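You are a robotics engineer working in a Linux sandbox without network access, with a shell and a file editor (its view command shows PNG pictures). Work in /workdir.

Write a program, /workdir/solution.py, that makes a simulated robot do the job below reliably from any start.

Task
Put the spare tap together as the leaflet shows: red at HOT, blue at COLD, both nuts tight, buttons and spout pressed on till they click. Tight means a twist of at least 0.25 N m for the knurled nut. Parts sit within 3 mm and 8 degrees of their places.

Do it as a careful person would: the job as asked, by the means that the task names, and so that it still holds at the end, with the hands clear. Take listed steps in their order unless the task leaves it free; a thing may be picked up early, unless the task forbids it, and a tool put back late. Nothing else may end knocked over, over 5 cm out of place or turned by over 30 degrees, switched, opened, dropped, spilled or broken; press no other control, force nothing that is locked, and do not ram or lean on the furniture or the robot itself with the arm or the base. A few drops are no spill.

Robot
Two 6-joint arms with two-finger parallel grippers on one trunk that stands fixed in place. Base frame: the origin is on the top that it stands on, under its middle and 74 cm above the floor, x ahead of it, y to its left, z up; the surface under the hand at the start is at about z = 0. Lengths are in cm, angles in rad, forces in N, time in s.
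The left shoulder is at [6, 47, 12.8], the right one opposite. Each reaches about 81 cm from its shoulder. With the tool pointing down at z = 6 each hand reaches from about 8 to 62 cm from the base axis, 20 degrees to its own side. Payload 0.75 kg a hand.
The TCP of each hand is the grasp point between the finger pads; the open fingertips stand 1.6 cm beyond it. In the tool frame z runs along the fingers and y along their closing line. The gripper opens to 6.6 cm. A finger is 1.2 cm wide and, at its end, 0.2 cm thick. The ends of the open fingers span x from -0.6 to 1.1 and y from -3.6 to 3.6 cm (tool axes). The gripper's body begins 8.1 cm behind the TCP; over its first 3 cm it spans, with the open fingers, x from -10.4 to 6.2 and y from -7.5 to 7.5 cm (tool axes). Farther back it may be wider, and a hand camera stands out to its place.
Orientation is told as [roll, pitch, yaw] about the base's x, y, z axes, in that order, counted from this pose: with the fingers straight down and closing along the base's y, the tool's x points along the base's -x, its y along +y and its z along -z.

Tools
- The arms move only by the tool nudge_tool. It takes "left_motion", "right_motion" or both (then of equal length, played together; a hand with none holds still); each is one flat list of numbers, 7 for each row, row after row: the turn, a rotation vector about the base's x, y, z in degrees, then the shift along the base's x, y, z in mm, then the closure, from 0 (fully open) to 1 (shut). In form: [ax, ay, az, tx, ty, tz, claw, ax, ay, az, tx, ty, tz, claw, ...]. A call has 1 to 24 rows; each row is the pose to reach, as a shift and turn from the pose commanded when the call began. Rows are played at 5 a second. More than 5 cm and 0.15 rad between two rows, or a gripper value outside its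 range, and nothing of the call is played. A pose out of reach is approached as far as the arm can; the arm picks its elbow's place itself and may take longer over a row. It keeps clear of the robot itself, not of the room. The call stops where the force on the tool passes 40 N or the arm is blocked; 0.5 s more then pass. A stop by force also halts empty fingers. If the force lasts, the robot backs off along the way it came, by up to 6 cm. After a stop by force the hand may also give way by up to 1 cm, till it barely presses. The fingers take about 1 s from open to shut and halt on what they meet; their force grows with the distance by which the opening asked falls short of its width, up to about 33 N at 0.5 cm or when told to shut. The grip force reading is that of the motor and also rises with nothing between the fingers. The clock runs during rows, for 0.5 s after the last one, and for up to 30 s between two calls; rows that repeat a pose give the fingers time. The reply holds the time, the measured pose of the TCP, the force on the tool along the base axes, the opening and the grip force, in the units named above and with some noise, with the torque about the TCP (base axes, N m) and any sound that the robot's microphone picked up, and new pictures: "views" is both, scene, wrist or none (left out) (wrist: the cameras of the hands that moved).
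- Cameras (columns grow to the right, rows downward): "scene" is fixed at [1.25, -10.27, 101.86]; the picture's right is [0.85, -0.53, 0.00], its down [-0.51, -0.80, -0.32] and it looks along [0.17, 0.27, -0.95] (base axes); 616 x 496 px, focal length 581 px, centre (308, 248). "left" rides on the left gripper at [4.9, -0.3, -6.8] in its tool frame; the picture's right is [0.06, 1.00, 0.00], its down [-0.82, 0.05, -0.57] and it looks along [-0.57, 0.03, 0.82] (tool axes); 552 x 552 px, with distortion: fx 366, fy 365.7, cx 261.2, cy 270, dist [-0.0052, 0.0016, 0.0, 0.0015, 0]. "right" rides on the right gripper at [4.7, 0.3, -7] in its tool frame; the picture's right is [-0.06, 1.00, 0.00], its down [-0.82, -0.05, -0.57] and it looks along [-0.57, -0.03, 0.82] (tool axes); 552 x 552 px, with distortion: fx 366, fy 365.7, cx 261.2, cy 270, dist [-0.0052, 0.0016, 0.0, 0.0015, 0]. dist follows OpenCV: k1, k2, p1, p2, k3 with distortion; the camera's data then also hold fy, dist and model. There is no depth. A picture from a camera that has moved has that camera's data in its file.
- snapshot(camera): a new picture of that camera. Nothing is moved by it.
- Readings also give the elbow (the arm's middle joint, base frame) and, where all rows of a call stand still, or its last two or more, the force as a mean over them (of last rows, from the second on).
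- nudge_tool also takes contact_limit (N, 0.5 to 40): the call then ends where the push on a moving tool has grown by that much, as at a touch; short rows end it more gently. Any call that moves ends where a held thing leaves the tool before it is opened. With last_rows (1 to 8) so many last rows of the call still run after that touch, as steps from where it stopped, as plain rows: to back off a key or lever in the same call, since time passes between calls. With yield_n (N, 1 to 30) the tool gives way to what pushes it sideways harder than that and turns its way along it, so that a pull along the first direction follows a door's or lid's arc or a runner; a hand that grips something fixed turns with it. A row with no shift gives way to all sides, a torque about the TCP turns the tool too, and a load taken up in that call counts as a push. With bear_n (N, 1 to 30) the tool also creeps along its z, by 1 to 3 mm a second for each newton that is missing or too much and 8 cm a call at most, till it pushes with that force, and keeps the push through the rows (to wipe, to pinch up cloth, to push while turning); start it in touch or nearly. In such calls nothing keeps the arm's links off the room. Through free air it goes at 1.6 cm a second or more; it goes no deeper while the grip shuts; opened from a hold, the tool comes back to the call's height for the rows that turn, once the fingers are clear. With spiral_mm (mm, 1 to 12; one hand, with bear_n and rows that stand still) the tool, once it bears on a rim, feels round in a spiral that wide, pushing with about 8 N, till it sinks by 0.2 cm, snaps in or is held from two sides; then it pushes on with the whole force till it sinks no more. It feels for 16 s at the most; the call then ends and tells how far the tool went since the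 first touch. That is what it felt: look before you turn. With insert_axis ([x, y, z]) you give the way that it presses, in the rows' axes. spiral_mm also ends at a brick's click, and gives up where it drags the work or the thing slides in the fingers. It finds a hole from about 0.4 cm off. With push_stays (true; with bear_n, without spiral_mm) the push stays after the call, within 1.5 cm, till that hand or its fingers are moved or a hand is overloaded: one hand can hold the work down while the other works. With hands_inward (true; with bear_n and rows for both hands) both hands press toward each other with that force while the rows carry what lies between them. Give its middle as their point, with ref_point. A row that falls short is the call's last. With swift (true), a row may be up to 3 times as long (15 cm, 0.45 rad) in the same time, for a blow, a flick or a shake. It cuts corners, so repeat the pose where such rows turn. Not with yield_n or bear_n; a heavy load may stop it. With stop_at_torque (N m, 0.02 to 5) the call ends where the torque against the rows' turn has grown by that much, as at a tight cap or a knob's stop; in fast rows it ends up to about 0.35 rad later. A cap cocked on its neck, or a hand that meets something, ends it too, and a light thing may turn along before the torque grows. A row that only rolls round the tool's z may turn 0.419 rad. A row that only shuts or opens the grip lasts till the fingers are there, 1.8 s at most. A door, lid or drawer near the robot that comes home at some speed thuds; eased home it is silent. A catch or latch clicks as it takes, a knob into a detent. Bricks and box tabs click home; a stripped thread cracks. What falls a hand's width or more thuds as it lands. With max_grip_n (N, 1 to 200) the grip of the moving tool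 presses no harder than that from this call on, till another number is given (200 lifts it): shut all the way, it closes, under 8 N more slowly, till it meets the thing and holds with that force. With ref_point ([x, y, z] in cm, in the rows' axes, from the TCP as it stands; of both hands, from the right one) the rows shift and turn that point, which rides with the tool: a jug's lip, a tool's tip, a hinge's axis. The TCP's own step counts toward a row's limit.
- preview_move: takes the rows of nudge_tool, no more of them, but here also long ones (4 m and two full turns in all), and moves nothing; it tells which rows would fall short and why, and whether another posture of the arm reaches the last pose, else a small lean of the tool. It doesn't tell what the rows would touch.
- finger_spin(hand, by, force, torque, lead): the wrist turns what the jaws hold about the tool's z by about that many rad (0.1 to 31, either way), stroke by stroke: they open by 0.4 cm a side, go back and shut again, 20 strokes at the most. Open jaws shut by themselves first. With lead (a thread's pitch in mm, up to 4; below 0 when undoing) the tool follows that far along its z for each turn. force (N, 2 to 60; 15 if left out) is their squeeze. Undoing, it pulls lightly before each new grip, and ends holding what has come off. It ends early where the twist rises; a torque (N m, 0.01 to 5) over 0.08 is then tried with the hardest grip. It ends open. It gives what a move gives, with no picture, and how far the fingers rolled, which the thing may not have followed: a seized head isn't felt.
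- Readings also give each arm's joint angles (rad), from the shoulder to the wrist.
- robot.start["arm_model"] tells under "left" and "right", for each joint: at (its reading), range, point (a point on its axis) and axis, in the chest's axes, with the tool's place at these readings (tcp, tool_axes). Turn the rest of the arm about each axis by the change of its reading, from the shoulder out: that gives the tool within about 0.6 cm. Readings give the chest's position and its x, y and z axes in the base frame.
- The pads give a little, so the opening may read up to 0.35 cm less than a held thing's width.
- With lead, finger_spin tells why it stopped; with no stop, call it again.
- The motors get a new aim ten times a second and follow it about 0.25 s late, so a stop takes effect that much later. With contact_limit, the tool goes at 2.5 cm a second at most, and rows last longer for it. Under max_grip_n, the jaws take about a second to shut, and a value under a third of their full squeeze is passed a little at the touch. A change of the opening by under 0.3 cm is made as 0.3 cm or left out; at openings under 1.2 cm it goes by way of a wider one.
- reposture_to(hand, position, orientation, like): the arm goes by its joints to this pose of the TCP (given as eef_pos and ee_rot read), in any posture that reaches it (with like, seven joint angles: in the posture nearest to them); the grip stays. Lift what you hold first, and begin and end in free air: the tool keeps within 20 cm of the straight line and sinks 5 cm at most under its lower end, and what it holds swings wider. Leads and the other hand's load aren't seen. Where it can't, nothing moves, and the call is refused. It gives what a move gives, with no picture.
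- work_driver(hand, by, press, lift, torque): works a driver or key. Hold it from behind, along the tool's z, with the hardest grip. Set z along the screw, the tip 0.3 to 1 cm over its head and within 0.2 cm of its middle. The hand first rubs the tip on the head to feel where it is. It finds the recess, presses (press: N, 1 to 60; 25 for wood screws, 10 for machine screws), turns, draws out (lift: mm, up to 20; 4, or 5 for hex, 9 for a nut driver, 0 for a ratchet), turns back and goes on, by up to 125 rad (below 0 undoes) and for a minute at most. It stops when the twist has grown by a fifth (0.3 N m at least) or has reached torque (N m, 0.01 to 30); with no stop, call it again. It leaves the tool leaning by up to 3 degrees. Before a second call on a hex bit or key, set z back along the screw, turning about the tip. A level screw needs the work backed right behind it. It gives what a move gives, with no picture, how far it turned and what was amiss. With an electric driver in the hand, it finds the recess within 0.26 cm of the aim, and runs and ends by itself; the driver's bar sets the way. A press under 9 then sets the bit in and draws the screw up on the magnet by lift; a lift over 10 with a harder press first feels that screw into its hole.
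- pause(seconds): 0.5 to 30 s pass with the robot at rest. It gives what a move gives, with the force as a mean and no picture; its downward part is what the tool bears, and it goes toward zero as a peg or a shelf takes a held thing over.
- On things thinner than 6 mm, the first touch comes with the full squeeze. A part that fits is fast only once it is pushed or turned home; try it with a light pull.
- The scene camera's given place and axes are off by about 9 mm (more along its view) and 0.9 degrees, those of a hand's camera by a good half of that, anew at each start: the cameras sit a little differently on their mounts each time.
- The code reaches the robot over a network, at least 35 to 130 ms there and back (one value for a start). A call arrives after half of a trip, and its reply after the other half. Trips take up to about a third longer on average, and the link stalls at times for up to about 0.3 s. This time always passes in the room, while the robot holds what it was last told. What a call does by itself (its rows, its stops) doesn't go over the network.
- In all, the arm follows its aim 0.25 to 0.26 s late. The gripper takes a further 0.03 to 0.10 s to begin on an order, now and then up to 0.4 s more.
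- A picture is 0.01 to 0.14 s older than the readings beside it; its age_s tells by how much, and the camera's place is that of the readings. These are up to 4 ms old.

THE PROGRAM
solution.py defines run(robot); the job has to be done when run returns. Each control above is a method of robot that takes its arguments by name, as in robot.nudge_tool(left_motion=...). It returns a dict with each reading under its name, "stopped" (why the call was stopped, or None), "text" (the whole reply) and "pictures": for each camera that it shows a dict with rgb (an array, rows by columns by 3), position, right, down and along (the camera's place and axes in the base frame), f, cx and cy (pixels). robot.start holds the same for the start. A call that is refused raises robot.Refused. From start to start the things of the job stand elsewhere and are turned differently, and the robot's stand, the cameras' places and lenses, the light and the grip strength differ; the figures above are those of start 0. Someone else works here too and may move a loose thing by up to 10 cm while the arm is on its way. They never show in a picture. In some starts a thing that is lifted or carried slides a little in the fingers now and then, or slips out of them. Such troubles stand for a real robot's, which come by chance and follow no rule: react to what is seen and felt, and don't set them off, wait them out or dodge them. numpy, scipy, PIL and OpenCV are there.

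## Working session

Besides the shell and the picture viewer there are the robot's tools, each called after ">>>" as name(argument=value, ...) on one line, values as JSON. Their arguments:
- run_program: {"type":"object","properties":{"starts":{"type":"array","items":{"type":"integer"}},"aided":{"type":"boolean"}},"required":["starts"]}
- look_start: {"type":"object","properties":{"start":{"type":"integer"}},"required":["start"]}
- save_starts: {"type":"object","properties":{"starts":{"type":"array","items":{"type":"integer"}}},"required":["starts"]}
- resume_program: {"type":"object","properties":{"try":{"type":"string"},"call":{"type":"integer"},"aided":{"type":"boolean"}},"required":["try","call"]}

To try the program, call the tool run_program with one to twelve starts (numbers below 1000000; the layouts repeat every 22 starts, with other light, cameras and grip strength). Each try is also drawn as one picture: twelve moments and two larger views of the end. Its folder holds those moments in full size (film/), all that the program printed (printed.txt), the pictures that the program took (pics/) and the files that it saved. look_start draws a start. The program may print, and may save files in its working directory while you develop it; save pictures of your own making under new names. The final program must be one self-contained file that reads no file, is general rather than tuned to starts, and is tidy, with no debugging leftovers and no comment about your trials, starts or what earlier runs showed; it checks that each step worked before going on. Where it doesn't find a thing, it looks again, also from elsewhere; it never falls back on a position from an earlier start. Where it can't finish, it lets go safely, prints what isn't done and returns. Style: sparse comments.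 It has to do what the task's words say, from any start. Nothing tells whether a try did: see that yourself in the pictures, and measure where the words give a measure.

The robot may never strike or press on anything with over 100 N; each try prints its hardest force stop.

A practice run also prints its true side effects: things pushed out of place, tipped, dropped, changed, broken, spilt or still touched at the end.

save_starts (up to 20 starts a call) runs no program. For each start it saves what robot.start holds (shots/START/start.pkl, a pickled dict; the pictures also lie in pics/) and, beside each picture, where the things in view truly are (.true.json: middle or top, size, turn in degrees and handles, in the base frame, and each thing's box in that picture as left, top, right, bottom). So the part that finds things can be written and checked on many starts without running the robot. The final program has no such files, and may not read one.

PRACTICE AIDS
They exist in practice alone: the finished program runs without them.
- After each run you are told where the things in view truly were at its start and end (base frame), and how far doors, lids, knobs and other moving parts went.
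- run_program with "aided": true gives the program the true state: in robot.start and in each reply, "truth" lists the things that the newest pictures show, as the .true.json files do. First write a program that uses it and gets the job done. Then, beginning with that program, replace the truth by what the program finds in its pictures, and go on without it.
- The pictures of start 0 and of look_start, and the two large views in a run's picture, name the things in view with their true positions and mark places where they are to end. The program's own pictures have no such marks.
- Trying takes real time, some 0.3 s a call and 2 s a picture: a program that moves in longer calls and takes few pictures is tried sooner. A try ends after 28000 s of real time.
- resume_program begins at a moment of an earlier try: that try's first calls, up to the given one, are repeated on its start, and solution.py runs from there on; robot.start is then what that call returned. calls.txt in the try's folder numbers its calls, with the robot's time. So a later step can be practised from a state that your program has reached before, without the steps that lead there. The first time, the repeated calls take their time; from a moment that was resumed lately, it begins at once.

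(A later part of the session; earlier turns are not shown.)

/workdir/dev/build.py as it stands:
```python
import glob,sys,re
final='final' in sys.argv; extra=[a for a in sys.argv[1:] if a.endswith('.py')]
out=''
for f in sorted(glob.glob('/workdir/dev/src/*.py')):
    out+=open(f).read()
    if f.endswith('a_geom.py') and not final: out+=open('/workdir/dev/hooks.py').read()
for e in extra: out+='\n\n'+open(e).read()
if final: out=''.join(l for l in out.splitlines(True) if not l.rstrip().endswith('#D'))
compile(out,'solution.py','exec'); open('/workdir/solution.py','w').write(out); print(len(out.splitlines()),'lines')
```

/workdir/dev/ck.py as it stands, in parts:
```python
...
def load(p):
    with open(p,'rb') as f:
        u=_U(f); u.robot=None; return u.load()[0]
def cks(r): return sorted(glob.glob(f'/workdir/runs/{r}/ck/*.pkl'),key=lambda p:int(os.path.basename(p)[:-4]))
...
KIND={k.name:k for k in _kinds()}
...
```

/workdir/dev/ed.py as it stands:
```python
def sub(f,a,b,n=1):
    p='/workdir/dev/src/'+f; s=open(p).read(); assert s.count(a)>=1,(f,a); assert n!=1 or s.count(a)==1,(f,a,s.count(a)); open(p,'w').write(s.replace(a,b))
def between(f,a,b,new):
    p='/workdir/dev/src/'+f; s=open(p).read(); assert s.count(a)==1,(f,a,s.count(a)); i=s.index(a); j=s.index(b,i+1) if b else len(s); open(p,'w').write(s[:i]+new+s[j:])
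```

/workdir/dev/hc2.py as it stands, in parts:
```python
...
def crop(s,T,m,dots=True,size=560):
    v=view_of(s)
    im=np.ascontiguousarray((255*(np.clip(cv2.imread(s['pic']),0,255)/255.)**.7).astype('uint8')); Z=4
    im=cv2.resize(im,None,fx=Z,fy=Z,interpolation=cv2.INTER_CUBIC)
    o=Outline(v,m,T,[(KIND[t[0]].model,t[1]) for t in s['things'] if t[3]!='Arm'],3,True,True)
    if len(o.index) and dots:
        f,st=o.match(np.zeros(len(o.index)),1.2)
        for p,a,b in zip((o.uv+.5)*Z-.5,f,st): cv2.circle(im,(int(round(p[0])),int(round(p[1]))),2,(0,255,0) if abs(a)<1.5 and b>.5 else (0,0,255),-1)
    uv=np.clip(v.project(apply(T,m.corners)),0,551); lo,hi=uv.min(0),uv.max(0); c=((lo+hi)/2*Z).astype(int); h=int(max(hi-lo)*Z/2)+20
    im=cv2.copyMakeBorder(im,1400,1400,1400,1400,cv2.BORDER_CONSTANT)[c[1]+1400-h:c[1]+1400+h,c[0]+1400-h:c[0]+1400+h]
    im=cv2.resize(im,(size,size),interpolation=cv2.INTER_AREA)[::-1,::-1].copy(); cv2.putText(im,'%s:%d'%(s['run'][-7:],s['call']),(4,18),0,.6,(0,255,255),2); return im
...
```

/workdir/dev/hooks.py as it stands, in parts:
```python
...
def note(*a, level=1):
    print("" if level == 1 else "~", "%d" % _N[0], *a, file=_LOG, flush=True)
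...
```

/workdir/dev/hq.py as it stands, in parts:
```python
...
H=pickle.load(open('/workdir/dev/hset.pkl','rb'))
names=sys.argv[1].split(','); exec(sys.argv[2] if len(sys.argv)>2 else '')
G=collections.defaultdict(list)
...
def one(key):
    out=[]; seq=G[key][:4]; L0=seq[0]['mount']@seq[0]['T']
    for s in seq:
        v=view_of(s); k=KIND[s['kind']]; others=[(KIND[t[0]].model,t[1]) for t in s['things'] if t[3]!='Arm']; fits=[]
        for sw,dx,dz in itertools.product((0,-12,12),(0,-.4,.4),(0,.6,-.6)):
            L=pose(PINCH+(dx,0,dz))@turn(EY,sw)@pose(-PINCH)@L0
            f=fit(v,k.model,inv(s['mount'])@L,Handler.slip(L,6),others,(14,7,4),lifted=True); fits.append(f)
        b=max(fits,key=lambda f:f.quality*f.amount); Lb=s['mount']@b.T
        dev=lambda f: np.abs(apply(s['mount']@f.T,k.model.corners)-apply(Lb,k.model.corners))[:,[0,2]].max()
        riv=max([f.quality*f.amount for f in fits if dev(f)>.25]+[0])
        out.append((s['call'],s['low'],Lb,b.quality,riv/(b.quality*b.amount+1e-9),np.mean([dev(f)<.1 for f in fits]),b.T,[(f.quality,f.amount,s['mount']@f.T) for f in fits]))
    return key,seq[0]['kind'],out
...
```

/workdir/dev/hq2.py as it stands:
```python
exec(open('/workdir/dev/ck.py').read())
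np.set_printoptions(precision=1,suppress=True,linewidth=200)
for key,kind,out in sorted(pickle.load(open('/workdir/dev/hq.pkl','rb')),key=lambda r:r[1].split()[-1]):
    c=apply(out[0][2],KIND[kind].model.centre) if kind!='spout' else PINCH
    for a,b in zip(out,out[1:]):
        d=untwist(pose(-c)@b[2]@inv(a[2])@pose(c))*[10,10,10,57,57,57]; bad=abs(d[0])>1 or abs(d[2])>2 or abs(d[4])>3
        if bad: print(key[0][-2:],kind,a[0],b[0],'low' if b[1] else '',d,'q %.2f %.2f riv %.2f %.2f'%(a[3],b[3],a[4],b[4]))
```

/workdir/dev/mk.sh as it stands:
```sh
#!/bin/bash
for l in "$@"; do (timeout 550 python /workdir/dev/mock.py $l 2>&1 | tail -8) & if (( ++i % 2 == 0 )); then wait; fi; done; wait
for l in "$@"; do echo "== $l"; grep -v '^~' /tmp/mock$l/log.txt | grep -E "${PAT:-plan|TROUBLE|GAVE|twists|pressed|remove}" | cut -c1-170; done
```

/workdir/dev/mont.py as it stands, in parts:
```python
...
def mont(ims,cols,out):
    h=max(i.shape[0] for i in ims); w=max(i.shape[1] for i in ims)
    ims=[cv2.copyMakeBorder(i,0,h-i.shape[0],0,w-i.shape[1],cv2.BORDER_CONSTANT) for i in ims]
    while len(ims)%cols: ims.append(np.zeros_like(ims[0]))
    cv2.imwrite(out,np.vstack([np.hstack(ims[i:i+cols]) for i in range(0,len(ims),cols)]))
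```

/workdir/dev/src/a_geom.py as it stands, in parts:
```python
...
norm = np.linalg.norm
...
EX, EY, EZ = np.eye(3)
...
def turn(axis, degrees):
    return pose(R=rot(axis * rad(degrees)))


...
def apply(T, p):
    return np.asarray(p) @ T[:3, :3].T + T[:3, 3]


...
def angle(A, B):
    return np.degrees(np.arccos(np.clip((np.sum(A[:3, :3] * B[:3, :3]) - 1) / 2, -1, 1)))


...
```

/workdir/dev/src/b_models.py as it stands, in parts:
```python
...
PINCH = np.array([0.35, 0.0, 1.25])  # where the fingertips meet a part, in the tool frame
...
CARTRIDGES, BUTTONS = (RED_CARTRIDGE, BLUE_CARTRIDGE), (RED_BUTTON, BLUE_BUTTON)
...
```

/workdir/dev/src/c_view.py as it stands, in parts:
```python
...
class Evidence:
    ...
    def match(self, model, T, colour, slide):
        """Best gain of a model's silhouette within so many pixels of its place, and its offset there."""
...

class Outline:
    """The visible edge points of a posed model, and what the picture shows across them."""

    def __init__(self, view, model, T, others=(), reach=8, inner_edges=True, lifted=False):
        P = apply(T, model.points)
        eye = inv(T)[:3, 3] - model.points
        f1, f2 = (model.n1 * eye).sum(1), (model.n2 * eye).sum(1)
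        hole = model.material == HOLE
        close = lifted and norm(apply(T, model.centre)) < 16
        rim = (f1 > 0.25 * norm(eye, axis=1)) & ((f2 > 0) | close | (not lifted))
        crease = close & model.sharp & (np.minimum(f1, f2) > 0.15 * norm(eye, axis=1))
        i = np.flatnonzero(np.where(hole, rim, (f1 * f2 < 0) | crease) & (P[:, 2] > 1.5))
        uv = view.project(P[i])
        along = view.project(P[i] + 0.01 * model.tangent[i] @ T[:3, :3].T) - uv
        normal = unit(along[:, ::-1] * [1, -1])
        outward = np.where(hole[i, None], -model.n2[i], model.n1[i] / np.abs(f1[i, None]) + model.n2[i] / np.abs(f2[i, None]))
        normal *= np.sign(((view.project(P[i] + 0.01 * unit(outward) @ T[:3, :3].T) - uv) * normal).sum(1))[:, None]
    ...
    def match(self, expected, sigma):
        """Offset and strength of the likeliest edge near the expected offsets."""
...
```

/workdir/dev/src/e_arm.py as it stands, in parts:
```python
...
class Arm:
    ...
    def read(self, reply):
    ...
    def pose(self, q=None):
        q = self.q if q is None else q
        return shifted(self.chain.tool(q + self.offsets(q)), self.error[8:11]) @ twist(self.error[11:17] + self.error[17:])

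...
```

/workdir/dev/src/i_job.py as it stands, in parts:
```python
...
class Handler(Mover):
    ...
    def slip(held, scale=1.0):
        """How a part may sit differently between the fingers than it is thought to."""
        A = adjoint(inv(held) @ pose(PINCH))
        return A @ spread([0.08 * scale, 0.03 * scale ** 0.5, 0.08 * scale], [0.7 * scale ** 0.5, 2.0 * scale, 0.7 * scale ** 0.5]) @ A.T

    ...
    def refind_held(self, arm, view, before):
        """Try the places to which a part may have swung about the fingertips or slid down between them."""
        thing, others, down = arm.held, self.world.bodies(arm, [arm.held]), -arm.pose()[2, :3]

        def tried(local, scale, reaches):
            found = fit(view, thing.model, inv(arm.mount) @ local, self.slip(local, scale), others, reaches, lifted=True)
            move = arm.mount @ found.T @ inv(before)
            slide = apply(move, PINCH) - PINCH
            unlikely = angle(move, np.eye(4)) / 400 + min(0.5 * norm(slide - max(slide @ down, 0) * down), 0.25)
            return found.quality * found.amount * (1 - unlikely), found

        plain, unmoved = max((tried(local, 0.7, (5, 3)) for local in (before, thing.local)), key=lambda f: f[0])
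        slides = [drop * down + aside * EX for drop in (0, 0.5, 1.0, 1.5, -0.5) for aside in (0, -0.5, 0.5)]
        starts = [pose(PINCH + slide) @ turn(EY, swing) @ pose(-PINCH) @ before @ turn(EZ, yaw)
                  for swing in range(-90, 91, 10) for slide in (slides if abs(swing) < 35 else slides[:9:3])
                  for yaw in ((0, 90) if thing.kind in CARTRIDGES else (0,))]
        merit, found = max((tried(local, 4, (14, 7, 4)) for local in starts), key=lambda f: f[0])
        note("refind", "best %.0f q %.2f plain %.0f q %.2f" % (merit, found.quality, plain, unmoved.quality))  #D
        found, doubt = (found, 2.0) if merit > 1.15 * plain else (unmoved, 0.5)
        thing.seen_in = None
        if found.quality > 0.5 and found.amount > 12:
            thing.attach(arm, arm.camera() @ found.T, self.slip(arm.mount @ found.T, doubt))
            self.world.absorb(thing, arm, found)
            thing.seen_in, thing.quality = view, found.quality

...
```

```bash
cd /workdir; cat > dev/hq4.py <<'E'
__name__='x'; exec(open('/workdir/dev/hc2.py').read())
R=pickle.load(open('/workdir/dev/hq.pkl','rb')); ims=[]
for a in sys.argv[1:]:
    r,c=a.split(':'); s=next(s for s in H if s['run']=='019_start'+r and s['call']==int(c))
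    o=[o for key,kind,out in R if key[0]==s['run'] for o in out if o[0]==int(c)]; T=o[0][6] if o else s['T']
    ims.append(crop(s,T,KIND[s['kind']].model))
mont(ims,3,'/workdir/pics/m1.png')
E
sed -i 's/,2,(0,255,0) if abs(a)<1.5/,max(2,int(np.ptp(o.uv,axis=0).max()\/80)),(0,255,0) if abs(a)<1.5/' dev/hc2.py; python dev/hq2.py | grep spout; python dev/hq4.py 48:688 49:707 60:736 62:787 64:749 59:697
```

```text
48 spout 664 666  [-1.6 -0.3  2.  -0.3 -1.8 -0.2] q 0.91 0.89 riv 0.70 0.95
48 spout 688 691  [ 1.5 -1.1  1.5  0.8  4.8  0.7] q 0.84 0.78 riv 0.98 0.89
49 spout 701 704  [ 0.4 -0.4  2.3 -0.7  3.4 -0.5] q 0.91 0.76 riv 0.94 0.95
49 spout 707 729 low [-0.2  0.1  0.2 -0.6  4.5  0.1] q 0.74 0.81 riv 0.96 0.84
59 spout 697 720 low [ 0.5  0.2  4.1 -1.2 11.5 -0.5] q 0.81 0.79 riv 0.57 0.95
60 spout 736 738  [ 0.6  0.2  1.7 -1.3  3.  -0.6] q 0.85 0.90 riv 0.95 0.85
60 spout 741 764 low [-0.1  0.1 -0.5 -1.2  3.6  0.1] q 0.85 0.88 riv 0.76 0.89
61 spout 755 778 low [ 0.3  0.2  1.3 -0.5  8.1  0.2] q 0.81 0.81 riv 0.74 0.91
62 spout 785 787  [-6.   0.2 -2.5 -0.8  3.1  0.5] q 0.55 0.40 riv 0.63 1.00
62 spout 787 790  [ 2.1 -0.3 -5.7  0.2  4.2 -0.9] q 0.40 0.41 riv 1.00 0.83
62 spout 790 810 low [-3.4 -0.2  7.5  0.6 -2.8  0. ] q 0.41 0.40 riv 0.83 0.91
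63 spout 705 729 low [ 0.9 -0.3  2.9  0.8 13.5  1.2] q 0.77 0.77 riv 0.95 0.81
64 spout 710 713  [ 1.4 -1.1 -2.5  1.2 -1.   1.1] q 0.79 0.73 riv 1.00 0.95
64 spout 713 716  [-1.   1.   2.1 -1.1 -0.5 -0.8] q 0.73 0.84 riv 0.95 0.88
65 spout 670 672  [ 0.4  0.7 -2.7 -0.1  0.4  0.4] q 0.52 0.80 riv 0.57 0.26
65 spout 705 708  [ 0.1  0.4 -0.2  0.5 -3.8  0.9] q 0.86 0.75 riv 0.62 0.51
65 spout 711 728 low [ 0.  -0.1  0.3  0.3  5.2  0.1] q 0.75 0.73 riv 0.51 0.81
```

View /workdir/pics/m1.png

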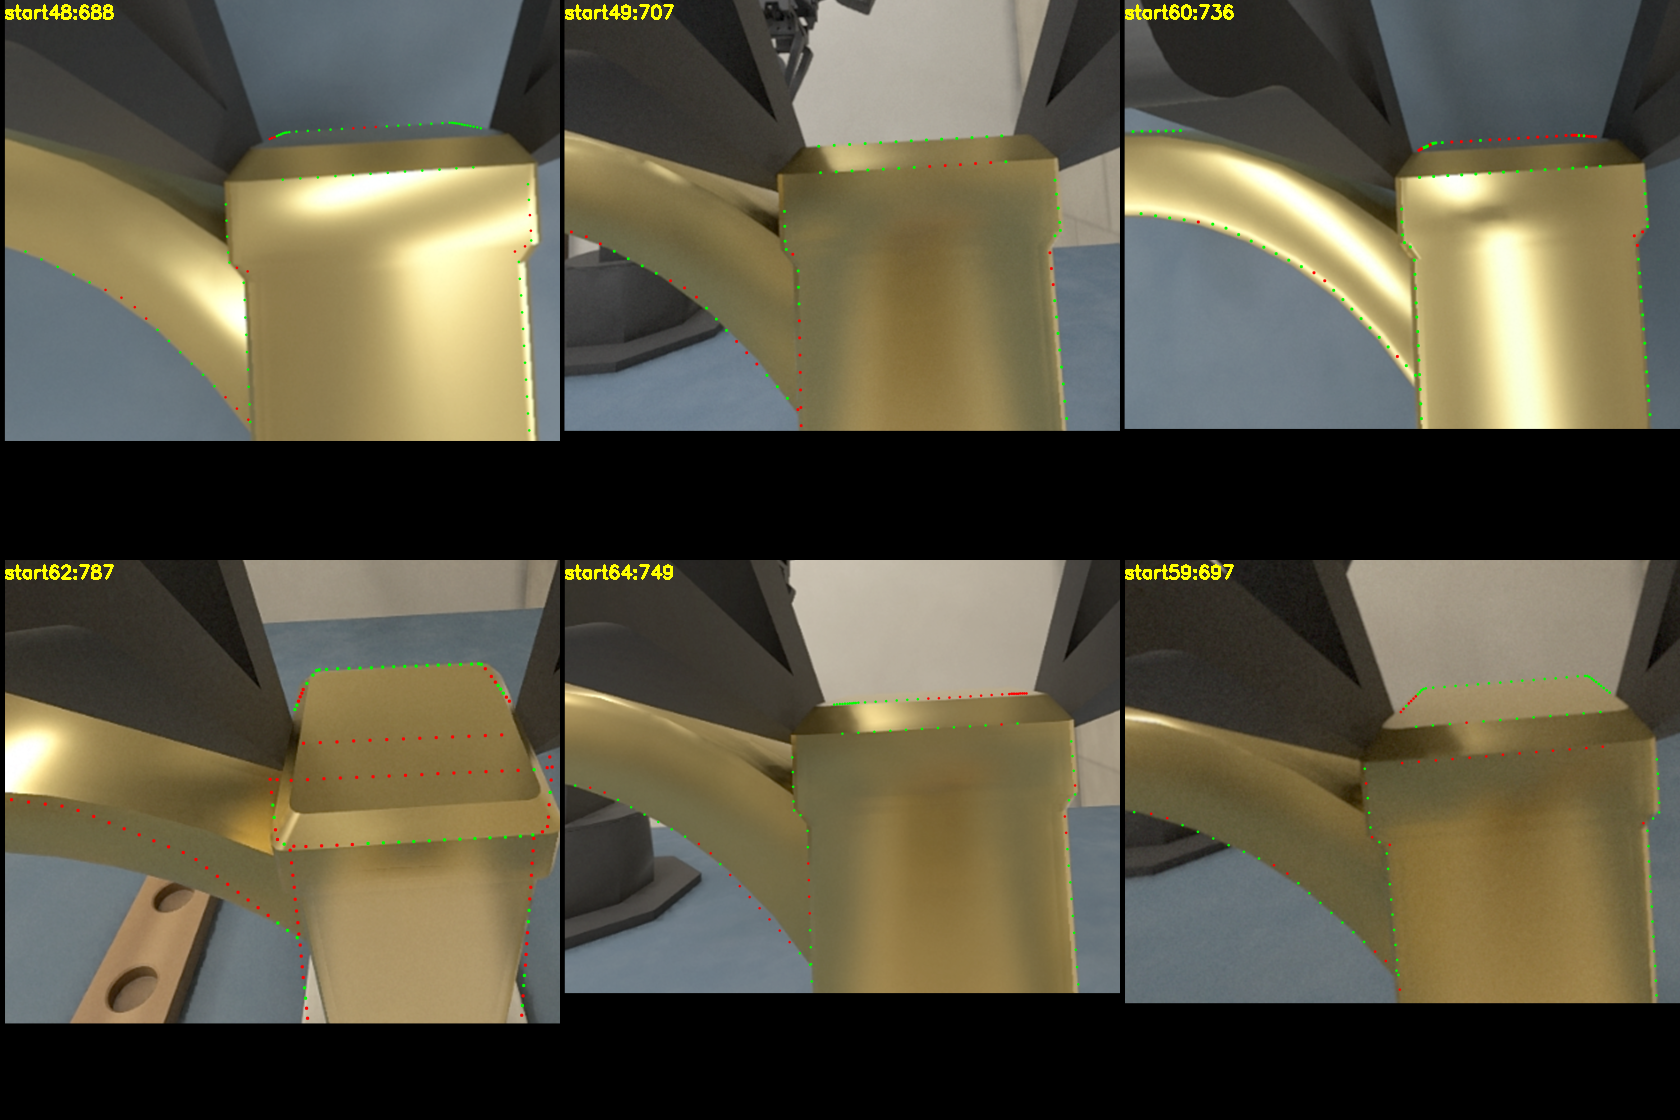

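```bash
cd /workdir; cat > dev/st3.py <<'E'
import sys,glob,collections,re
C=collections.defaultdict(list)
for r in sorted(glob.glob(f'/workdir/runs/{sys.argv[1]}*')):
    n=collections.Counter()
    for l in open(r+'/log.txt'):
        m=re.match(r' \d+ (lowered|placed) (?:red |blue )?(\w+)',l)
        if m:
            if m[1]=='lowered': n[m[2]]+=1
            else: C[m[2]].append((n[m[2]],r[-3:].lstrip('t'))); n[m[2]]=0
for k,v in C.items(): print(k,len(v),'retries:',[f'{r}x{n}' for n,r in v if n>1])
E
python dev/st3.py 019; PAT="TROUBLE|GAVE|pressed" dev/mk.sh 9 3 2>&1 | tail -20
```

```text
cartridge 24 retries: ['49x5', '53x8', '53x2', '61x2', '62x3', '63x2']
nut 24 retries: ['61x2']
cover 24 retries: ['48x2', '54x2', '58x2']
handle 24 retries: ['58x2']
button 24 retries: []
flange 12 retries: []
spout 11 retries: []
                                 ^^^^^^^^^^^^^^^^^^^^^^^^^^^^^^^^^^^^^^^^^^^^^^^^^^^^^^^^^^
AssertionError: [-0.87  0.41  1.36  0.09  1.23 -3.09]
Stopped because the nut was not gripped. Not done: nut at COLD, cover at HOT, cover at COLD, handle at HOT, handle at COLD, red button at HOT, blue button at COLD, flange, spout
mock 9 187 s
== 9
 168 TROUBLE the blue cartridge does not go on
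 288 TROUBLE the blue cartridge does not go on
 374 TROUBLE the blue cartridge has moved in the fingers
 471 TROUBLE the blue cartridge does not go on
 717 TROUBLE the nut was not gripped
 726 TROUBLE the nut was not gripped
 733 TROUBLE the nut was not gripped
 741 TROUBLE the nut was not gripped
 748 TROUBLE the nut was not gripped
 755 TROUBLE the nut was not gripped
 762 TROUBLE the nut was not gripped
 771 TROUBLE the nut was not gripped
 773 GAVE UP the nut was not gripped
== 3
 163 TROUBLE the red cartridge does not go on
```

```bash
cd /workdir; grep -E "held|lowered|refind|entry|TROUBLE|plan" /tmp/mock3/log.txt | grep -v "^~" | cut -c1-130 | head -24; tail -5 /tmp/mock3/log.txt | cut -c1-200; python - <<'E'
exec(open('/workdir/dev/ck.py').read())
j=load(cks('019_start53')[0]); print(j.arms[0].chain.low,j.arms[0].chain.high)
E
```

```text
 37 plan red cartridge [48.41 -7.14  3.12] 16 28 cost 6.7 ('right', 0, array([16.5, -1.5,  0. ]), False)
 51 held True [ 0.15  0.04 -0.15  0.01 -0.34  0.04] 0.719090909090909 q 0.93
 61 plan red cartridge [16.51 -1.43  3.13] 35 28 cost 0.2 ('left', 0, array([40.  ,  9.92,  4.5 ]), True)
 74 held True [ 0.6  -0.17  0.13  0.33 -0.16 -0.04] 0.719090909090909 q 0.94
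 77 held True [ 0.67 -0.21  0.06  0.3  -0.2  -0.04] 0.719090909090909 q 0.91
 78 entry red cartridge [ 0.15  0.12 20.45 -0.41  0.32 -0.06]
 87 lowered red cartridge [ 0.39  0.57  0.39  0.07 -0.16 -0.39] [ 0.    0.   16.87]
 88 refind best 12 q 0.86 plain 9 q 0.46
 88 held True [-3.63 -0.29  2.83  0.57 -6.68 -0.02] 0.719090909090909 q 0.86
 91 refind best 48 q 0.90 plain 14 q 0.48
 91 held True [ 0.53 -0.24  0.44  0.27 -0.09 -0.03] 0.719090909090909 q 0.90
 93 entry red cartridge [-0.05 -0.08 20.68 -0.46  0.19  0.05]
 101 lowered red cartridge [ 0.62  0.79  0.01  0.14 -0.33 -0.23] [ 0.    0.   15.23]
 102 refind best 10 q 0.72 plain 9 q 0.46
 102 held False [ 0.57 -0.25  0.27  0.28 -0.21 -0.1 ] 0.719090909090909 q 0.45
 105 held True [ 0.65 -0.25  0.11  0.26 -0.2  -0.03] 0.719090909090909 q 0.89
 107 entry red cartridge [ 0.73 -0.18 23.   -0.22 -0.1  -0.04]
 116 lowered red cartridge [ 1.74  1.13  0.29  0.15 -0.4  -0.42] [ 0.    0.   15.43]
 117 refind best 12 q 0.86 plain 8 q 0.42
 117 held True [-3.64 -0.29  2.83  0.59 -6.73 -0.02] 0.719090909090909 q 0.86
 120 refind best 48 q 0.89 plain 14 q 0.47
 120 held True [ 0.52 -0.24  0.46  0.27 -0.08 -0.03] 0.719090909090909 q 0.89
 122 entry red cartridge [-0.47 -0.07 20.48 -0.41 -0.   -0.03]
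 131 lowered red cartridge [-0.68  1.91  0.    0.31 -0.24 -0.3 ] [ 0.    0.   18.55]
~ 204   saw nut q 0.97 n 28 chi 0 d 32 [-0.16  0.12  0.04 -0.    0.02  0.04]
~ 204   saw red button q 0.89 n 8 chi 0 d 32 [-0.06  0.14  0.01  0.    0.    0.43]
 204 refind best 38 q 0.90 plain 7 q 0.38
~ 204   saw red cartridge q 0.90 n 70 chi 0 d 10 [ 0. -0. -0.  0.  0.  0.]
 204 held True [  0.14  -0.11  -0.42  -0.58   0.15 179.  ] 0.719090909090909 q 0.90
[-3.05 -1.82  0.03 -3.05 -1.83 -3.05] [3.05 1.22 3.11 3.05 2.2  3.05]
```

```bash
cd /workdir; python - <<'E'
p='/workdir/dev/hq.py'; s=open(p).read()
s=s.replace("others,(14,7,4),lifted=True)","others,REACH,lifted=True)").replace("names=sys.argv[1]","REACH=(14,7,4); SC=6; names=sys.argv[1]").replace("Handler.slip(L,6)","Handler.slip(L,SC)").replace("seq=G[key][:4]","seq=G[key][:3]")
open(p,'w').write(s)
exec(open('/workdir/dev/ed.py').read())
sub('c_view.py','close = lifted and norm(apply(T, model.centre)) < 16','close = lifted and reach < COARSE and norm(apply(T, model.centre)) < 16')
sub('c_view.py','class Outline:','COARSE = 99\nclass Outline:')
E
python dev/build.py; export NP=2; for o in "M.COARSE=10" "REACH=(24,12,6,4);M.COARSE=20" "REACH=(24,12,6,4)"; do echo $o; python dev/hq.py cartridge,handle,button,spout "$o" | cut -d' ' -f1,13- | sed 's/.*\(q 0\)/\1/' ; done
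```

```text
2114 lines
M.COARSE=10
cartridge 0.86/0.74 riv 0.69/0.93 basin 0.28 bad 3
handle 0.93/0.85 riv 0.50/0.73 basin 0.49 bad 2
q 0.93/0.86 riv 0.70/0.92 basin 0.49 bad 9
spout 0.80/0.61 riv 0.73/0.97 basin 0.30 bad 6
REACH=(24,12,6,4);M.COARSE=20
cartridge 0.85/0.73 riv 0.70/0.94 basin 0.38 bad 4
handle 0.93/0.85 riv 0.52/0.71 basin 0.63 bad 4
q 0.92/0.87 riv 0.68/0.93 basin 0.69 bad 8
spout 0.79/0.75 riv 0.67/0.98 basin 0.47 bad 4
REACH=(24,12,6,4)
cartridge 0.86/0.75 riv 0.70/0.92 basin 0.19 bad 5
handle 0.93/0.85 riv 0.60/0.73 basin 0.36 bad 2
button 0.92/0.85 riv 0.67/0.93 basin 0.60 bad 7
q 0.78/0.65 riv 0.70/0.97 basin 0.30 bad 6
```

```bash
cd /workdir; cat > /tmp/e5.py <<'E'
exec(open('/workdir/dev/ed.py').read())
sub('c_view.py','reach < COARSE','reach < 20')
sub('c_view.py','COARSE = 99\n','')
between('i_job.py','''        slides = [drop * down''','''        thing.seen_in = None''','''        slides = [drop * down + aside * EX for aside in (0, -0.6, 0.6) for drop in (0, 0.7, 1.4)] + [-0.6 * down]
        starts = [pose(PINCH + slide) @ turn(EY, swing) @ pose(-PINCH) @ before @ turn(EZ, yaw)
                  for swing in range(-90, 91, 12 + 3) for slide in (slides if abs(swing) < 35 else slides[:3])
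                  for yaw in ((0, 90) if thing.kind in CARTRIDGES else (0,))]
        merit, found = max((tried(local, 5, (24, 12, 6, 4)) for local in starts), key=lambda f: f[0])
        note("refind", "best %.0f q %.2f plain %.0f q %.2f" % (merit, found.quality, plain, unmoved.quality))  #D
        found, doubt = (found, 2.0) if merit > 1.12 * plain + 5 else (unmoved, 0.5)
'''.replace('12 + 3','15'))
sub('i_job.py','''            unlikely = angle(move, np.eye(4)) / 400 + min(0.5 * norm(slide - max(slide @ down, 0) * down), 0.25)
            return found.quality * found.amount * (1 - unlikely), found
''','''            unlikely = (angle(move, np.eye(4)) / 170) ** 2 + min(0.5 * norm(slide - max(slide @ down, 0) * down), 0.25)
            return found.quality * found.amount * (1 - unlikely), found
''')
sub('i_job.py','if found.quality > 0.5 and found.amount > 12:','if found.quality > (0.4 if found is unmoved else 0.55) and found.amount > 8:')
E
python /tmp/e5.py; python dev/build.py; PAT="TROUBLE|GAVE|pressed" dev/mk.sh 9 3 2>&1 | tail -20
```

```text
2113 lines
Stopped because the nut was not gripped. Not done: nut at COLD, cover at HOT, cover at COLD, handle at HOT, handle at COLD, red button at HOT, blue button at COLD, flange, spout
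mock 9 26 s
mock 3 55 s
== 9
 321 TROUBLE the nut was not gripped
 328 TROUBLE the nut was not gripped
 335 TROUBLE the nut was not gripped
 342 TROUBLE the nut was not gripped
 350 TROUBLE the nut was not gripped
 357 TROUBLE the nut was not gripped
 364 TROUBLE the nut was not gripped
 417 TROUBLE the nut was not gripped
 419 GAVE UP the nut was not gripped
== 3
```

>>> run_program(starts=[53,66,67,68,69,70,71,72,73,74,75,76])

```text
start 53: the program ran to its end; ended at 1297 s after 824 calls; force stops 0; side effects: none; picture: runs/020_start53/film.png
truly, at the start (base frame, cm): red cartridge middle [29.7, -12.3, 3.2], turned 94.0 degrees; valve cover middle [28.4, 27.4, 1.7], turned -113.0 degrees; square handle middle [20.2, 32.5, 1.1], turned 73.0 degrees; blue cartridge middle [51.7, 6.8, 3.2], turned -104.0 degrees; valve cover middle [48.5, 49.4, 1.7], turned 22.0 degrees; square handle middle [33.8, 44.7, 1.1], turned 10.0 degrees; spout flange middle [26.5, -23.4, 0.7], turned -17.0 degrees; knurled nut middle [11.4, 11.2, 0.8], turned -60.0 degrees; red button middle [32.9, 18.8, 0.6], turned -94.0 degrees; knurled nut middle [17.6, -4.4, 0.8], turned 52.0 degrees; blue button middle [20.0, 26.9, 0.6], turned -112.0 degrees; tap spout middle [45.0, -12.3, 2.6], turned 20.0 degrees; cartridge stand middle [26.5, 17.0, 0.7], turned -90.0 degrees; spout stand middle [42.7, -17.0, 1.7], turned -90.0 degrees; leaflet middle [65.4, 21.2, 13.3], turned -91.0 degrees
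truly, at the end (base frame, cm): valve cover middle [40.1, 19.9, 5.7], turned 0.0 degrees; square handle middle [40.1, 20.0, 8.8], turned 90.0 degrees; valve cover middle [40.0, -0.1, 5.7], turned 90.0 degrees; square handle middle [40.0, -0.1, 8.8], turned 90.0 degrees; spout flange middle [40.0, 9.9, 4.7], turned 90.0 degrees; red button middle [40.1, 20.0, 10.6], turned -123.0 degrees; blue button middle [40.0, -0.1, 10.6], turned 96.0 degrees; tap spout middle [35.0, 10.0, 10.8], turned -90.0 degrees; cartridge stand middle [26.5, 17.0, 0.7], turned -90.0 degrees

start 66: the program ran to its end; ended at 1318 s after 828 calls; force stops 2, the hardest at 46 N; side effects: none; picture: runs/020_start66/film.png
truly, at the start (base frame, cm): red cartridge middle [14.1, 32.8, 3.2], turned 42.0 degrees; valve cover middle [43.0, 20.9, 1.7], turned -93.0 degrees; square handle middle [16.1, 22.0, 1.1], turned 5.0 degrees; blue cartridge middle [42.9, 29.1, 3.2], turned -32.0 degrees; valve cover middle [51.2, 46.7, 1.7], turned -111.0 degrees; square handle middle [34.9, 36.5, 1.1], turned 139.0 degrees; spout flange middle [16.3, -5.7, 0.7], turned 72.0 degrees; knurled nut middle [13.0, 2.6, 0.8], turned 42.0 degrees; red button middle [37.5, 26.3, 0.6], turned 93.0 degrees; knurled nut middle [26.0, -9.1, 0.8], turned 59.0 degrees; blue button middle [22.5, 32.9, 0.6], turned 128.0 degrees; tap spout middle [38.2, -7.7, 4.3], turned 172.0 degrees; spout stand middle [37.7, -22.0, 1.7], turned -90.0 degrees; cartridge stand middle [21.5, 12.0, 0.7], turned -90.0 degrees; leaflet middle [59.6, 13.2, 13.3], turned -93.0 degrees
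truly, at the end (base frame, cm): valve cover middle [35.1, 15.0, 5.7], turned 180.0 degrees; square handle middle [35.0, 14.9, 8.8], turned 0.0 degrees; valve cover middle [35.1, -5.0, 5.7], turned 90.0 degrees; square handle middle [35.1, -5.0, 8.8], turned -91.0 degrees; spout flange middle [35.0, 4.9, 4.7], turned 90.0 degrees; red button middle [35.0, 15.0, 10.6], turned 92.0 degrees; blue button middle [35.0, -5.0, 10.6], turned -49.0 degrees; tap spout middle [30.0, 4.9, 10.8], turned -89.0 degrees; spout stand middle [37.7, -22.0, 1.7], turned -90.0 degrees

start 67: the program ran to its end; ended at 1278 s after 785 calls; force stops 0; side effects: none; picture: runs/020_start67/film.png
truly, at the start (base frame, cm): red cartridge middle [49.4, 12.2, 3.2], turned 125.0 degrees; valve cover middle [15.5, 31.5, 1.7], turned -107.0 degrees; square handle middle [53.0, 34.6, 1.1], turned 20.0 degrees; blue cartridge middle [48.5, -3.5, 3.2], turned 124.0 degrees; valve cover middle [16.2, 4.0, 1.7], turned 23.0 degrees; square handle middle [44.3, 36.1, 1.1], turned -97.0 degrees; spout flange middle [10.7, -19.1, 0.7], turned -123.0 degrees; knurled nut middle [28.2, -3.7, 0.8], turned -101.0 degrees; red button middle [26.3, 23.4, 0.6], turned -173.0 degrees; knurled nut middle [27.3, -15.0, 0.8], turned -103.0 degrees; blue button middle [20.5, 15.8, 0.6], turned -53.0 degrees; tap spout middle [51.1, -27.2, 3.0], turned -135.0 degrees; cartridge stand middle [26.5, 7.0, 0.7], turned -90.0 degrees; spout stand middle [42.9, -32.5, 1.7], turned -70.0 degrees; leaflet middle [65.6, 5.6, 13.3], turned -88.0 degrees
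truly, at the end (base frame, cm): valve cover middle [39.9, -10.1, 5.7], turned -90.0 degrees; square handle middle [40.0, -10.0, 8.8], turned 1.0 degrees; valve cover middle [39.9, 10.1, 5.7], turned 0.0 degrees; square handle middle [40.0, 10.0, 8.8], turned 180.0 degrees; spout flange middle [40.0, 0.1, 4.7], turned 90.0 degrees; red button middle [40.0, 10.0, 10.6], turned 163.0 degrees; blue button middle [40.0, -9.9, 10.6], turned 0.0 degrees; tap spout middle [35.0, 0.0, 10.8], turned -90.0 degrees; spout stand middle [42.9, -32.6, 1.7], turned -70.0 degrees

start 68: the program ran to its end; ended at 568 s after 315 calls; force stops 3, the hardest at 54 N; side effects: none; picture: runs/020_start68/film.png
truly, at the start (base frame, cm): red cartridge middle [25.4, -24.2, 3.2], turned -1.0 degrees; valve cover middle [11.8, 5.3, 1.7], turned 149.0 degrees; square handle middle [14.8, -11.3, 1.1], turned -115.0 degrees; blue cartridge middle [17.4, -2.1, 3.2], turned -158.0 degrees; valve cover middle [49.8, 24.1, 1.7], turned -41.0 degrees; square handle middle [32.3, 13.8, 1.1], turned 90.0 degrees; spout flange middle [14.7, -27.1, 0.7], turned -102.0 degrees; knurled nut middle [34.0, -10.3, 0.8], turned -174.0 degrees; red button middle [28.6, 6.8, 0.6], turned 118.0 degrees; knurled nut middle [25.5, -15.3, 0.8], turned -85.0 degrees; blue button middle [27.4, 23.8, 0.6], turned 107.0 degrees; tap spout middle [30.7, -45.8, 2.6], turned -102.0 degrees; spout stand middle [35.5, -37.4, 1.7], turned -87.0 degrees
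truly, at the end (base frame, cm): red cartridge middle [40.0, 0.0, 7.6], turned -90.0 degrees; valve cover middle [11.8, 5.3, 1.7], turned 149.0 degrees; square handle middle [14.8, -11.3, 1.1], turned -115.0 degrees; blue cartridge middle [40.0, -20.0, 7.7], turned 90.0 degrees; valve cover middle [49.8, 24.1, 1.7], turned -41.0 degrees; square handle middle [32.3, 13.8, 1.1], turned 90.0 degrees; spout flange middle [14.7, -27.1, 0.7], turned -102.0 degrees; knurled nut middle [40.0, 0.0, 5.8], turned -89.0 degrees; red button middle [28.6, 6.8, 0.6], turned 118.0 degrees; knurled nut middle [25.5, -15.3, 0.8], turned -85.0 degrees; blue button middle [27.4, 23.8, 0.6], turned 107.0 degrees; tap spout middle [30.7, -45.8, 2.6], turned -102.0 degrees; spout stand middle [35.5, -37.4, 1.7], turned -87.0 degrees
Stopped because the arm was stopped. Not done: nut at HOT, nut at COLD, cover at HOT, cover at COLD, handle at HOT, handle at COLD, red button at HOT, blue button at COLD, flange, spout

start 69: the program ran to its end; ended at 1438 s after 963 calls; force stops 0; side effects: none; picture: runs/020_start69/film.png
truly, at the start (base frame, cm): red cartridge middle [48.5, -7.0, 3.2], turned -67.0 degrees; valve cover middle [34.4, 22.0, 1.7], turned -40.0 degrees; square handle middle [53.0, 35.1, 1.1], turned 1.0 degrees; blue cartridge middle [9.8, 20.8, 3.2], turned -94.0 degrees; valve cover middle [49.1, 12.1, 1.7], turned 112.0 degrees; square handle middle [21.4, 31.8, 1.1], turned 36.0 degrees; spout flange middle [28.7, -3.5, 0.7], turned 156.0 degrees; knurled nut middle [17.8, 6.3, 0.8], turned -100.0 degrees; red button middle [16.8, 12.6, 0.6], turned -177.0 degrees; knurled nut middle [17.5, -15.8, 0.8], turned -99.0 degrees; blue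 button middle [35.7, 31.8, 0.6], turned 173.0 degrees; tap spout middle [23.8, -34.7, 2.1], turned 72.0 degrees; cartridge stand middle [26.5, 7.0, 0.7], turned -90.0 degrees; spout stand middle [28.5, -26.3, 1.7], turned -66.0 degrees; leaflet middle [65.5, 2.1, 13.3], turned -88.0 degrees
truly, at the end (base frame, cm): valve cover middle [40.0, -9.9, 5.7], turned 0.0 degrees; square handle middle [40.0, 10.0, 8.8], turned -91.0 degrees; valve cover middle [40.1, 9.9, 5.7], turned 0.0 degrees; square handle middle [40.0, -10.0, 8.8], turned 90.0 degrees; spout flange middle [40.1, 0.1, 4.7], turned -180.0 degrees; red button middle [40.0, 10.0, 10.6], turned 178.0 degrees; blue button middle [40.0, -9.9, 10.6], turned 112.0 degrees; tap spout middle [35.0, 0.0, 10.8], turned -90.0 degrees; spout stand middle [28.5, -26.3, 1.7], turned -66.0 degrees

start 70: the program ran to its end; ended at 1234 s after 786 calls; force stops 0; side effects: none; picture: runs/020_start70/film.png
truly, at the start (base frame, cm): red cartridge middle [27.6, 3.3, 3.2], turned -70.0 degrees; valve cover middle [42.4, -3.1, 1.7], turned -90.0 degrees; square handle middle [29.7, 29.6, 1.1], turned 101.0 degrees; blue cartridge middle [19.6, -7.1, 3.2], turned -122.0 degrees; valve cover middle [42.3, 21.4, 1.7], turned -168.0 degrees; square handle middle [8.2, 24.4, 1.1], turned 29.0 degrees; spout flange middle [11.7, -17.9, 0.7], turned 169.0 degrees; knurled nut middle [11.3, -3.3, 0.8], turned 15.0 degrees; red button middle [16.1, 21.2, 0.6], turned -54.0 degrees; knurled nut middle [20.5, -13.3, 0.8], turned -173.0 degrees; blue button middle [21.6, 17.3, 0.6], turned 47.0 degrees; tap spout middle [29.1, -29.0, 2.1], turned 59.0 degrees; spout stand middle [37.7,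 -27.0, 1.7], turned -90.0 degrees; cartridge stand middle [21.5, 7.0, 0.7], turned -90.0 degrees; leaflet middle [60.0, -0.5, 13.3], turned -94.0 degrees
truly, at the end (base frame, cm): valve cover middle [35.0, -9.9, 5.7], turned 180.0 degrees; square handle middle [35.1, 9.9, 8.8], turned 89.0 degrees; valve cover middle [35.0, 10.0, 5.7], turned 180.0 degrees; square handle middle [35.1, -10.0, 8.8], turned 180.0 degrees; spout flange middle [34.9, 0.1, 4.7], turned -180.0 degrees; red button middle [35.0, 9.9, 10.6], turned -59.0 degrees; blue button middle [35.0, -10.0, 10.6], turned -41.0 degrees; tap spout middle [30.0, 0.0, 10.8], turned -90.0 degrees; spout stand middle [37.7, -27.0, 1.7], turned -90.0 degrees

start 71: the program ran to its end; ended at 1229 s after 821 calls; force stops 0; side effects: none; picture: runs/020_start71/film.png
truly, at the start (base frame, cm): red cartridge middle [42.6, 10.0, 3.2], turned 49.0 degrees; valve cover middle [27.7, 30.5, 1.7], turned 95.0 degrees; square handle middle [21.8, 43.4, 1.1], turned 2.0 degrees; blue cartridge middle [28.8, 5.9, 3.2], turned 22.0 degrees; valve cover middle [38.6, 25.1, 1.7], turned 145.0 degrees; square handle middle [41.9, 38.6, 1.1], turned 75.0 degrees; spout flange middle [21.4, -19.8, 0.7], turned -130.0 degrees; knurled nut middle [12.3, 13.7, 0.8], turned -142.0 degrees; red button middle [18.8, 21.8, 0.6], turned 6.0 degrees; knurled nut middle [21.8, -8.8, 0.8], turned 133.0 degrees; blue button middle [13.9, 21.0, 0.6], turned 102.0 degrees; tap spout middle [27.8, -34.7, 2.1], turned 91.0 degrees; cartridge stand middle [21.5, 12.0, 0.7], turned -90.0 degrees; spout stand middle [37.7, -22.0, 1.7], turned -90.0 degrees; leaflet middle [60.4, 6.0, 13.3], turned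 -87.0 degrees
truly, at the end (base frame, cm): valve cover middle [35.0, -5.0, 5.7], turned -179.0 degrees; square handle middle [35.0, -5.0, 8.8], turned 90.0 degrees; valve cover middle [35.1, 15.0, 5.7], turned 90.0 degrees; square handle middle [35.0, 15.0, 8.8], turned 0.0 degrees; spout flange middle [35.0, 5.0, 4.7], turned 90.0 degrees; red button middle [35.0, 15.0, 10.6], turned 7.0 degrees; blue button middle [35.0, -5.0, 10.6], turned -82.0 degrees; tap spout middle [30.0, 5.0, 10.8], turned -90.0 degrees; spout stand middle [37.7, -22.0, 1.7], turned -90.0 degrees

start 72: the program ran to its end; ended at 1080 s after 707 calls; force stops 0; side effects: none; picture: runs/020_start72/film.png
truly, at the start (base frame, cm): red cartridge middle [23.1, -11.5, 3.2], turned -98.0 degrees; valve cover middle [34.7, 31.4, 1.7], turned 1.0 degrees; square handle middle [20.9, 27.9, 1.1], turned -109.0 degrees; blue cartridge middle [41.3, 16.2, 3.2], turned -97.0 degrees; valve cover middle [31.5, 41.4, 1.7], turned 63.0 degrees; square handle middle [47.3, 38.6, 1.1], turned 0.0 degrees; spout flange middle [10.3, -17.7, 0.7], turned 72.0 degrees; knurled nut middle [11.5, 5.5, 0.8], turned -146.0 degrees; red button middle [5.3, 19.5, 0.6], turned -131.0 degrees; knurled nut middle [23.2, 7.2, 0.8], turned 129.0 degrees; blue button middle [9.8, 25.4, 0.6], turned -102.0 degrees; tap spout middle [25.6, -21.8, 2.1], turned 83.0 degrees; spout stand middle [32.7, -17.0, 1.7], turned -90.0 degrees; leaflet middle [55.3, 10.4, 13.3], turned -93.0 degrees; cartridge stand middle [16.5, 17.0, 0.7], turned -90.0 degrees
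truly, at the end (base frame, cm): valve cover middle [30.0, 20.0, 5.7], turned -90.0 degrees; square handle middle [30.1, 19.9, 8.8], turned -90.0 degrees; valve cover middle [30.0, 0.0, 5.7], turned 0.0 degrees; square handle middle [30.0, -0.1, 8.8], turned -90.0 degrees; spout flange middle [30.0, 10.0, 4.7], turned 0.0 degrees; red button middle [30.0, 20.0, 10.6], turned -113.0 degrees; blue button middle [30.0, 0.0, 10.6], turned -103.0 degrees; tap spout middle [25.0, 10.0, 10.8], turned -90.0 degrees; cartridge stand middle [16.5, 17.0, 0.7], turned -90.0 degrees; spout stand middle [32.7, -17.0, 1.7], turned -90.0 degrees

start 73: the program ran to its end; ended at 1095 s after 706 calls; force stops 0; side effects: none; picture: runs/020_start73/film.png
truly, at the start (base frame, cm): red cartridge middle [23.9, -0.1, 3.2], turned -134.0 degrees; valve cover middle [28.9, 33.5, 1.7], turned 13.0 degrees; square handle middle [16.4, 23.1, 1.1], turned -45.0 degrees; blue cartridge middle [38.3, -3.0, 3.2], turned 95.0 degrees; valve cover middle [27.8, 23.3, 1.7], turned 147.0 degrees; square handle middle [-1.0, 17.6, 1.1], turned -18.0 degrees; spout flange middle [12.5, -28.2, 0.7], turned 173.0 degrees; knurled nut middle [6.7, -8.0, 0.8], turned 68.0 degrees; red button middle [9.2, 6.8, 0.6], turned 95.0 degrees; knurled nut middle [12.7, -15.7, 0.8], turned -131.0 degrees; blue button middle [17.7, 16.4, 0.6], turned 32.0 degrees; tap spout middle [27.6, -35.9, 2.8], turned -78.0 degrees; cartridge stand middle [16.5, 7.0, 0.7], turned -90.0 degrees; leaflet middle [54.1, 1.1, 13.3], turned -85.0 degrees; spout stand middle [28.7, -29.0, 1.7], turned -76.0 degrees
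truly, at the end (base frame, cm): valve cover middle [30.0, -10.0, 5.7], turned 90.0 degrees; square handle middle [30.0, 9.9, 8.8], turned -90.0 degrees; valve cover middle [30.0, 10.0, 5.7], turned 90.0 degrees; square handle middle [30.0, -10.1, 8.8], turned 91.0 degrees; spout flange middle [30.0, 0.0, 4.7], turned -180.0 degrees; red button middle [30.0, 9.9, 10.6], turned 36.0 degrees; blue button middle [30.0, -10.0, 10.6], turned 1.0 degrees; tap spout middle [25.0, 0.0, 10.8], turned -90.0 degrees; spout stand middle [28.7, -29.0, 1.7], turned -76.0 degrees

start 74: the program ran to its end; ended at 1164 s after 761 calls; force stops 0; side effects: none; picture: runs/020_start74/film.png
truly, at the start (base frame, cm): red cartridge middle [45.1, 10.6, 3.2], turned -73.0 degrees; valve cover middle [13.4, -4.2, 1.7], turned -146.0 degrees; square handle middle [12.2, 17.6, 1.1], turned -137.0 degrees; blue cartridge middle [41.2, -0.4, 3.2], turned 17.0 degrees; valve cover middle [36.7, 22.4, 1.7], turned 89.0 degrees; square handle middle [29.6, 24.2, 1.1], turned -171.0 degrees; spout flange middle [21.6, -16.0, 0.7], turned -11.0 degrees; knurled nut middle [15.2, -27.1, 0.8], turned 35.0 degrees; red button middle [18.6, 7.8, 0.6], turned -139.0 degrees; knurled nut middle [24.1, -28.6, 0.8], turned -147.0 degrees; blue button middle [28.7, 9.3, 0.6], turned 143.0 degrees; tap spout middle [38.7, -41.0, 3.1], turned -168.0 degrees; cartridge stand middle [21.5, -3.0, 0.7], turned -90.0 degrees; leaflet middle [58.5, -3.4, 13.3], turned -91.0 degrees; spout stand middle [46.0, -42.5, 1.7], turned -103.0 degrees
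truly, at the end (base frame, cm): red cartridge middle [35.0, 0.0, 7.6], turned 90.0 degrees; valve cover middle [35.1, 0.0, 5.7], turned 0.0 degrees; square handle middle [35.1, -20.0, 8.8], turned -90.0 degrees; valve cover middle [35.1, -19.9, 5.7], turned 90.0 degrees; square handle middle [35.0, 0.0, 8.8], turned 0.0 degrees; spout flange middle [35.0, -9.9, 4.7], turned -90.0 degrees; red button middle [35.0, 0.0, 10.6], turned -50.0 degrees; blue button middle [35.0, -20.0, 10.6], turned 86.0 degrees; tap spout middle [30.0, -10.0, 10.8], turned -90.0 degrees; spout stand middle [46.0, -42.5, 1.7], turned -103.0 degrees

start 75: the program ran to its end; ended at 805 s after 468 calls; force stops 0; side effects: none; picture: runs/020_start75/film.png
truly, at the start (base frame, cm): red cartridge middle [29.7, -12.3, 3.2], turned 94.0 degrees; valve cover middle [28.4, 27.4, 1.7], turned -113.0 degrees; square handle middle [20.2, 32.5, 1.1], turned 73.0 degrees; blue cartridge middle [51.7, 6.8, 3.2], turned -104.0 degrees; valve cover middle [48.5, 49.4, 1.7], turned 22.0 degrees; square handle middle [33.8, 44.7, 1.1], turned 10.0 degrees; spout flange middle [26.5, -23.4, 0.7], turned -17.0 degrees; knurled nut middle [11.4, 11.2, 0.8], turned -60.0 degrees; red button middle [32.9, 18.8, 0.6], turned -94.0 degrees; knurled nut middle [17.6, -4.4, 0.8], turned 52.0 degrees; blue button middle [20.0, 26.9, 0.6], turned -112.0 degrees; tap spout middle [45.0, -12.3, 2.6], turned 20.0 degrees; cartridge stand middle [26.5, 17.0, 0.7], turned -90.0 degrees; spout stand middle [42.7, -17.0, 1.7], turned -90.0 degrees; leaflet middle [65.4, 21.2, 13.3], turned -91.0 degrees
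truly, at the end (base frame, cm): red cartridge middle [40.0, 20.0, 7.6], turned -90.0 degrees; valve cover middle [28.4, 27.4, 1.7], turned -113.0 degrees; square handle middle [20.2, 32.5, 1.1], turned 73.0 degrees; blue cartridge middle [40.0, -0.1, 7.6], turned -91.0 degrees; valve cover middle [48.5, 49.4, 1.7], turned 22.0 degrees; square handle middle [33.8, 44.7, 1.1], turned 10.0 degrees; spout flange middle [26.5, -23.4, 0.7], turned -17.0 degrees; knurled nut middle [40.0, 20.0, 5.8], turned -12.0 degrees; red button middle [32.9, 18.8, 0.6], turned -94.0 degrees; knurled nut middle [40.0, 0.0, 5.8], turned 156.0 degrees; blue button middle [20.0, 26.9, 0.6], turned -112.0 degrees; tap spout middle [45.0, -12.3, 2.6], turned 20.0 degrees; cartridge stand middle [26.5, 17.0, 0.7], turned -90.0 degrees
Stopped because the arm was stopped. Not done: nut at COLD, cover at HOT, cover at COLD, handle at HOT, handle at COLD, red button at HOT, blue button at COLD, flange, spout

start 76: the program ran to its end; ended at 2404 s after 1258 calls; force stops 0; side effects: none; picture: runs/020_start76/film.png
truly, at the start (base frame, cm): red cartridge middle [42.1, 1.2, 3.2], turned 91.0 degrees; valve cover middle [26.4, 35.2, 1.7], turned -92.0 degrees; square handle middle [36.1, 12.8, 1.1], turned 78.0 degrees; blue cartridge middle [19.4, 21.5, 3.2], turned -143.0 degrees; valve cover middle [42.3, 25.3, 1.7], turned 11.0 degrees; square handle middle [0.0, 9.8, 1.1], turned -40.0 degrees; spout flange middle [38.7, -24.8, 0.7], turned -78.0 degrees; knurled nut middle [19.5, -12.3, 0.8], turned 78.0 degrees; red button middle [23.0, 15.6, 0.6], turned -41.0 degrees; knurled nut middle [19.4, -19.1, 0.8], turned 129.0 degrees; blue button middle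 [27.9, 16.8, 0.6], turned 70.0 degrees; tap spout middle [28.2, -42.2, 2.1], turned 102.0 degrees; leaflet middle [55.7, -0.8, 13.3], turned -90.0 degrees; spout stand middle [28.8, -33.8, 1.7], turned -95.0 degrees; cartridge stand middle [16.5, 2.0, 0.7], turned -90.0 degrees
truly, at the end (base frame, cm): valve cover middle [30.0, -15.0, 5.7], turned 91.0 degrees; square handle middle [30.0, 4.9, 8.8], turned -90.0 degrees; valve cover middle [30.1, 5.0, 5.7], turned -90.0 degrees; square handle middle [30.0, -15.0, 8.8], turned 6.0 degrees; spout flange middle [30.0, -5.0, 4.7], turned 90.0 degrees; red button middle [30.0, 4.9, 10.6], turned -2.0 degrees; blue button middle [30.0, -15.0, 10.6], turned 18.0 degrees; tap spout middle [27.2, -9.4, 4.9], turned -85.0 degrees; spout stand middle [28.8, -33.8, 1.7], turned -95.0 degrees
Stopped because the spout was not found. Not done: spout
```

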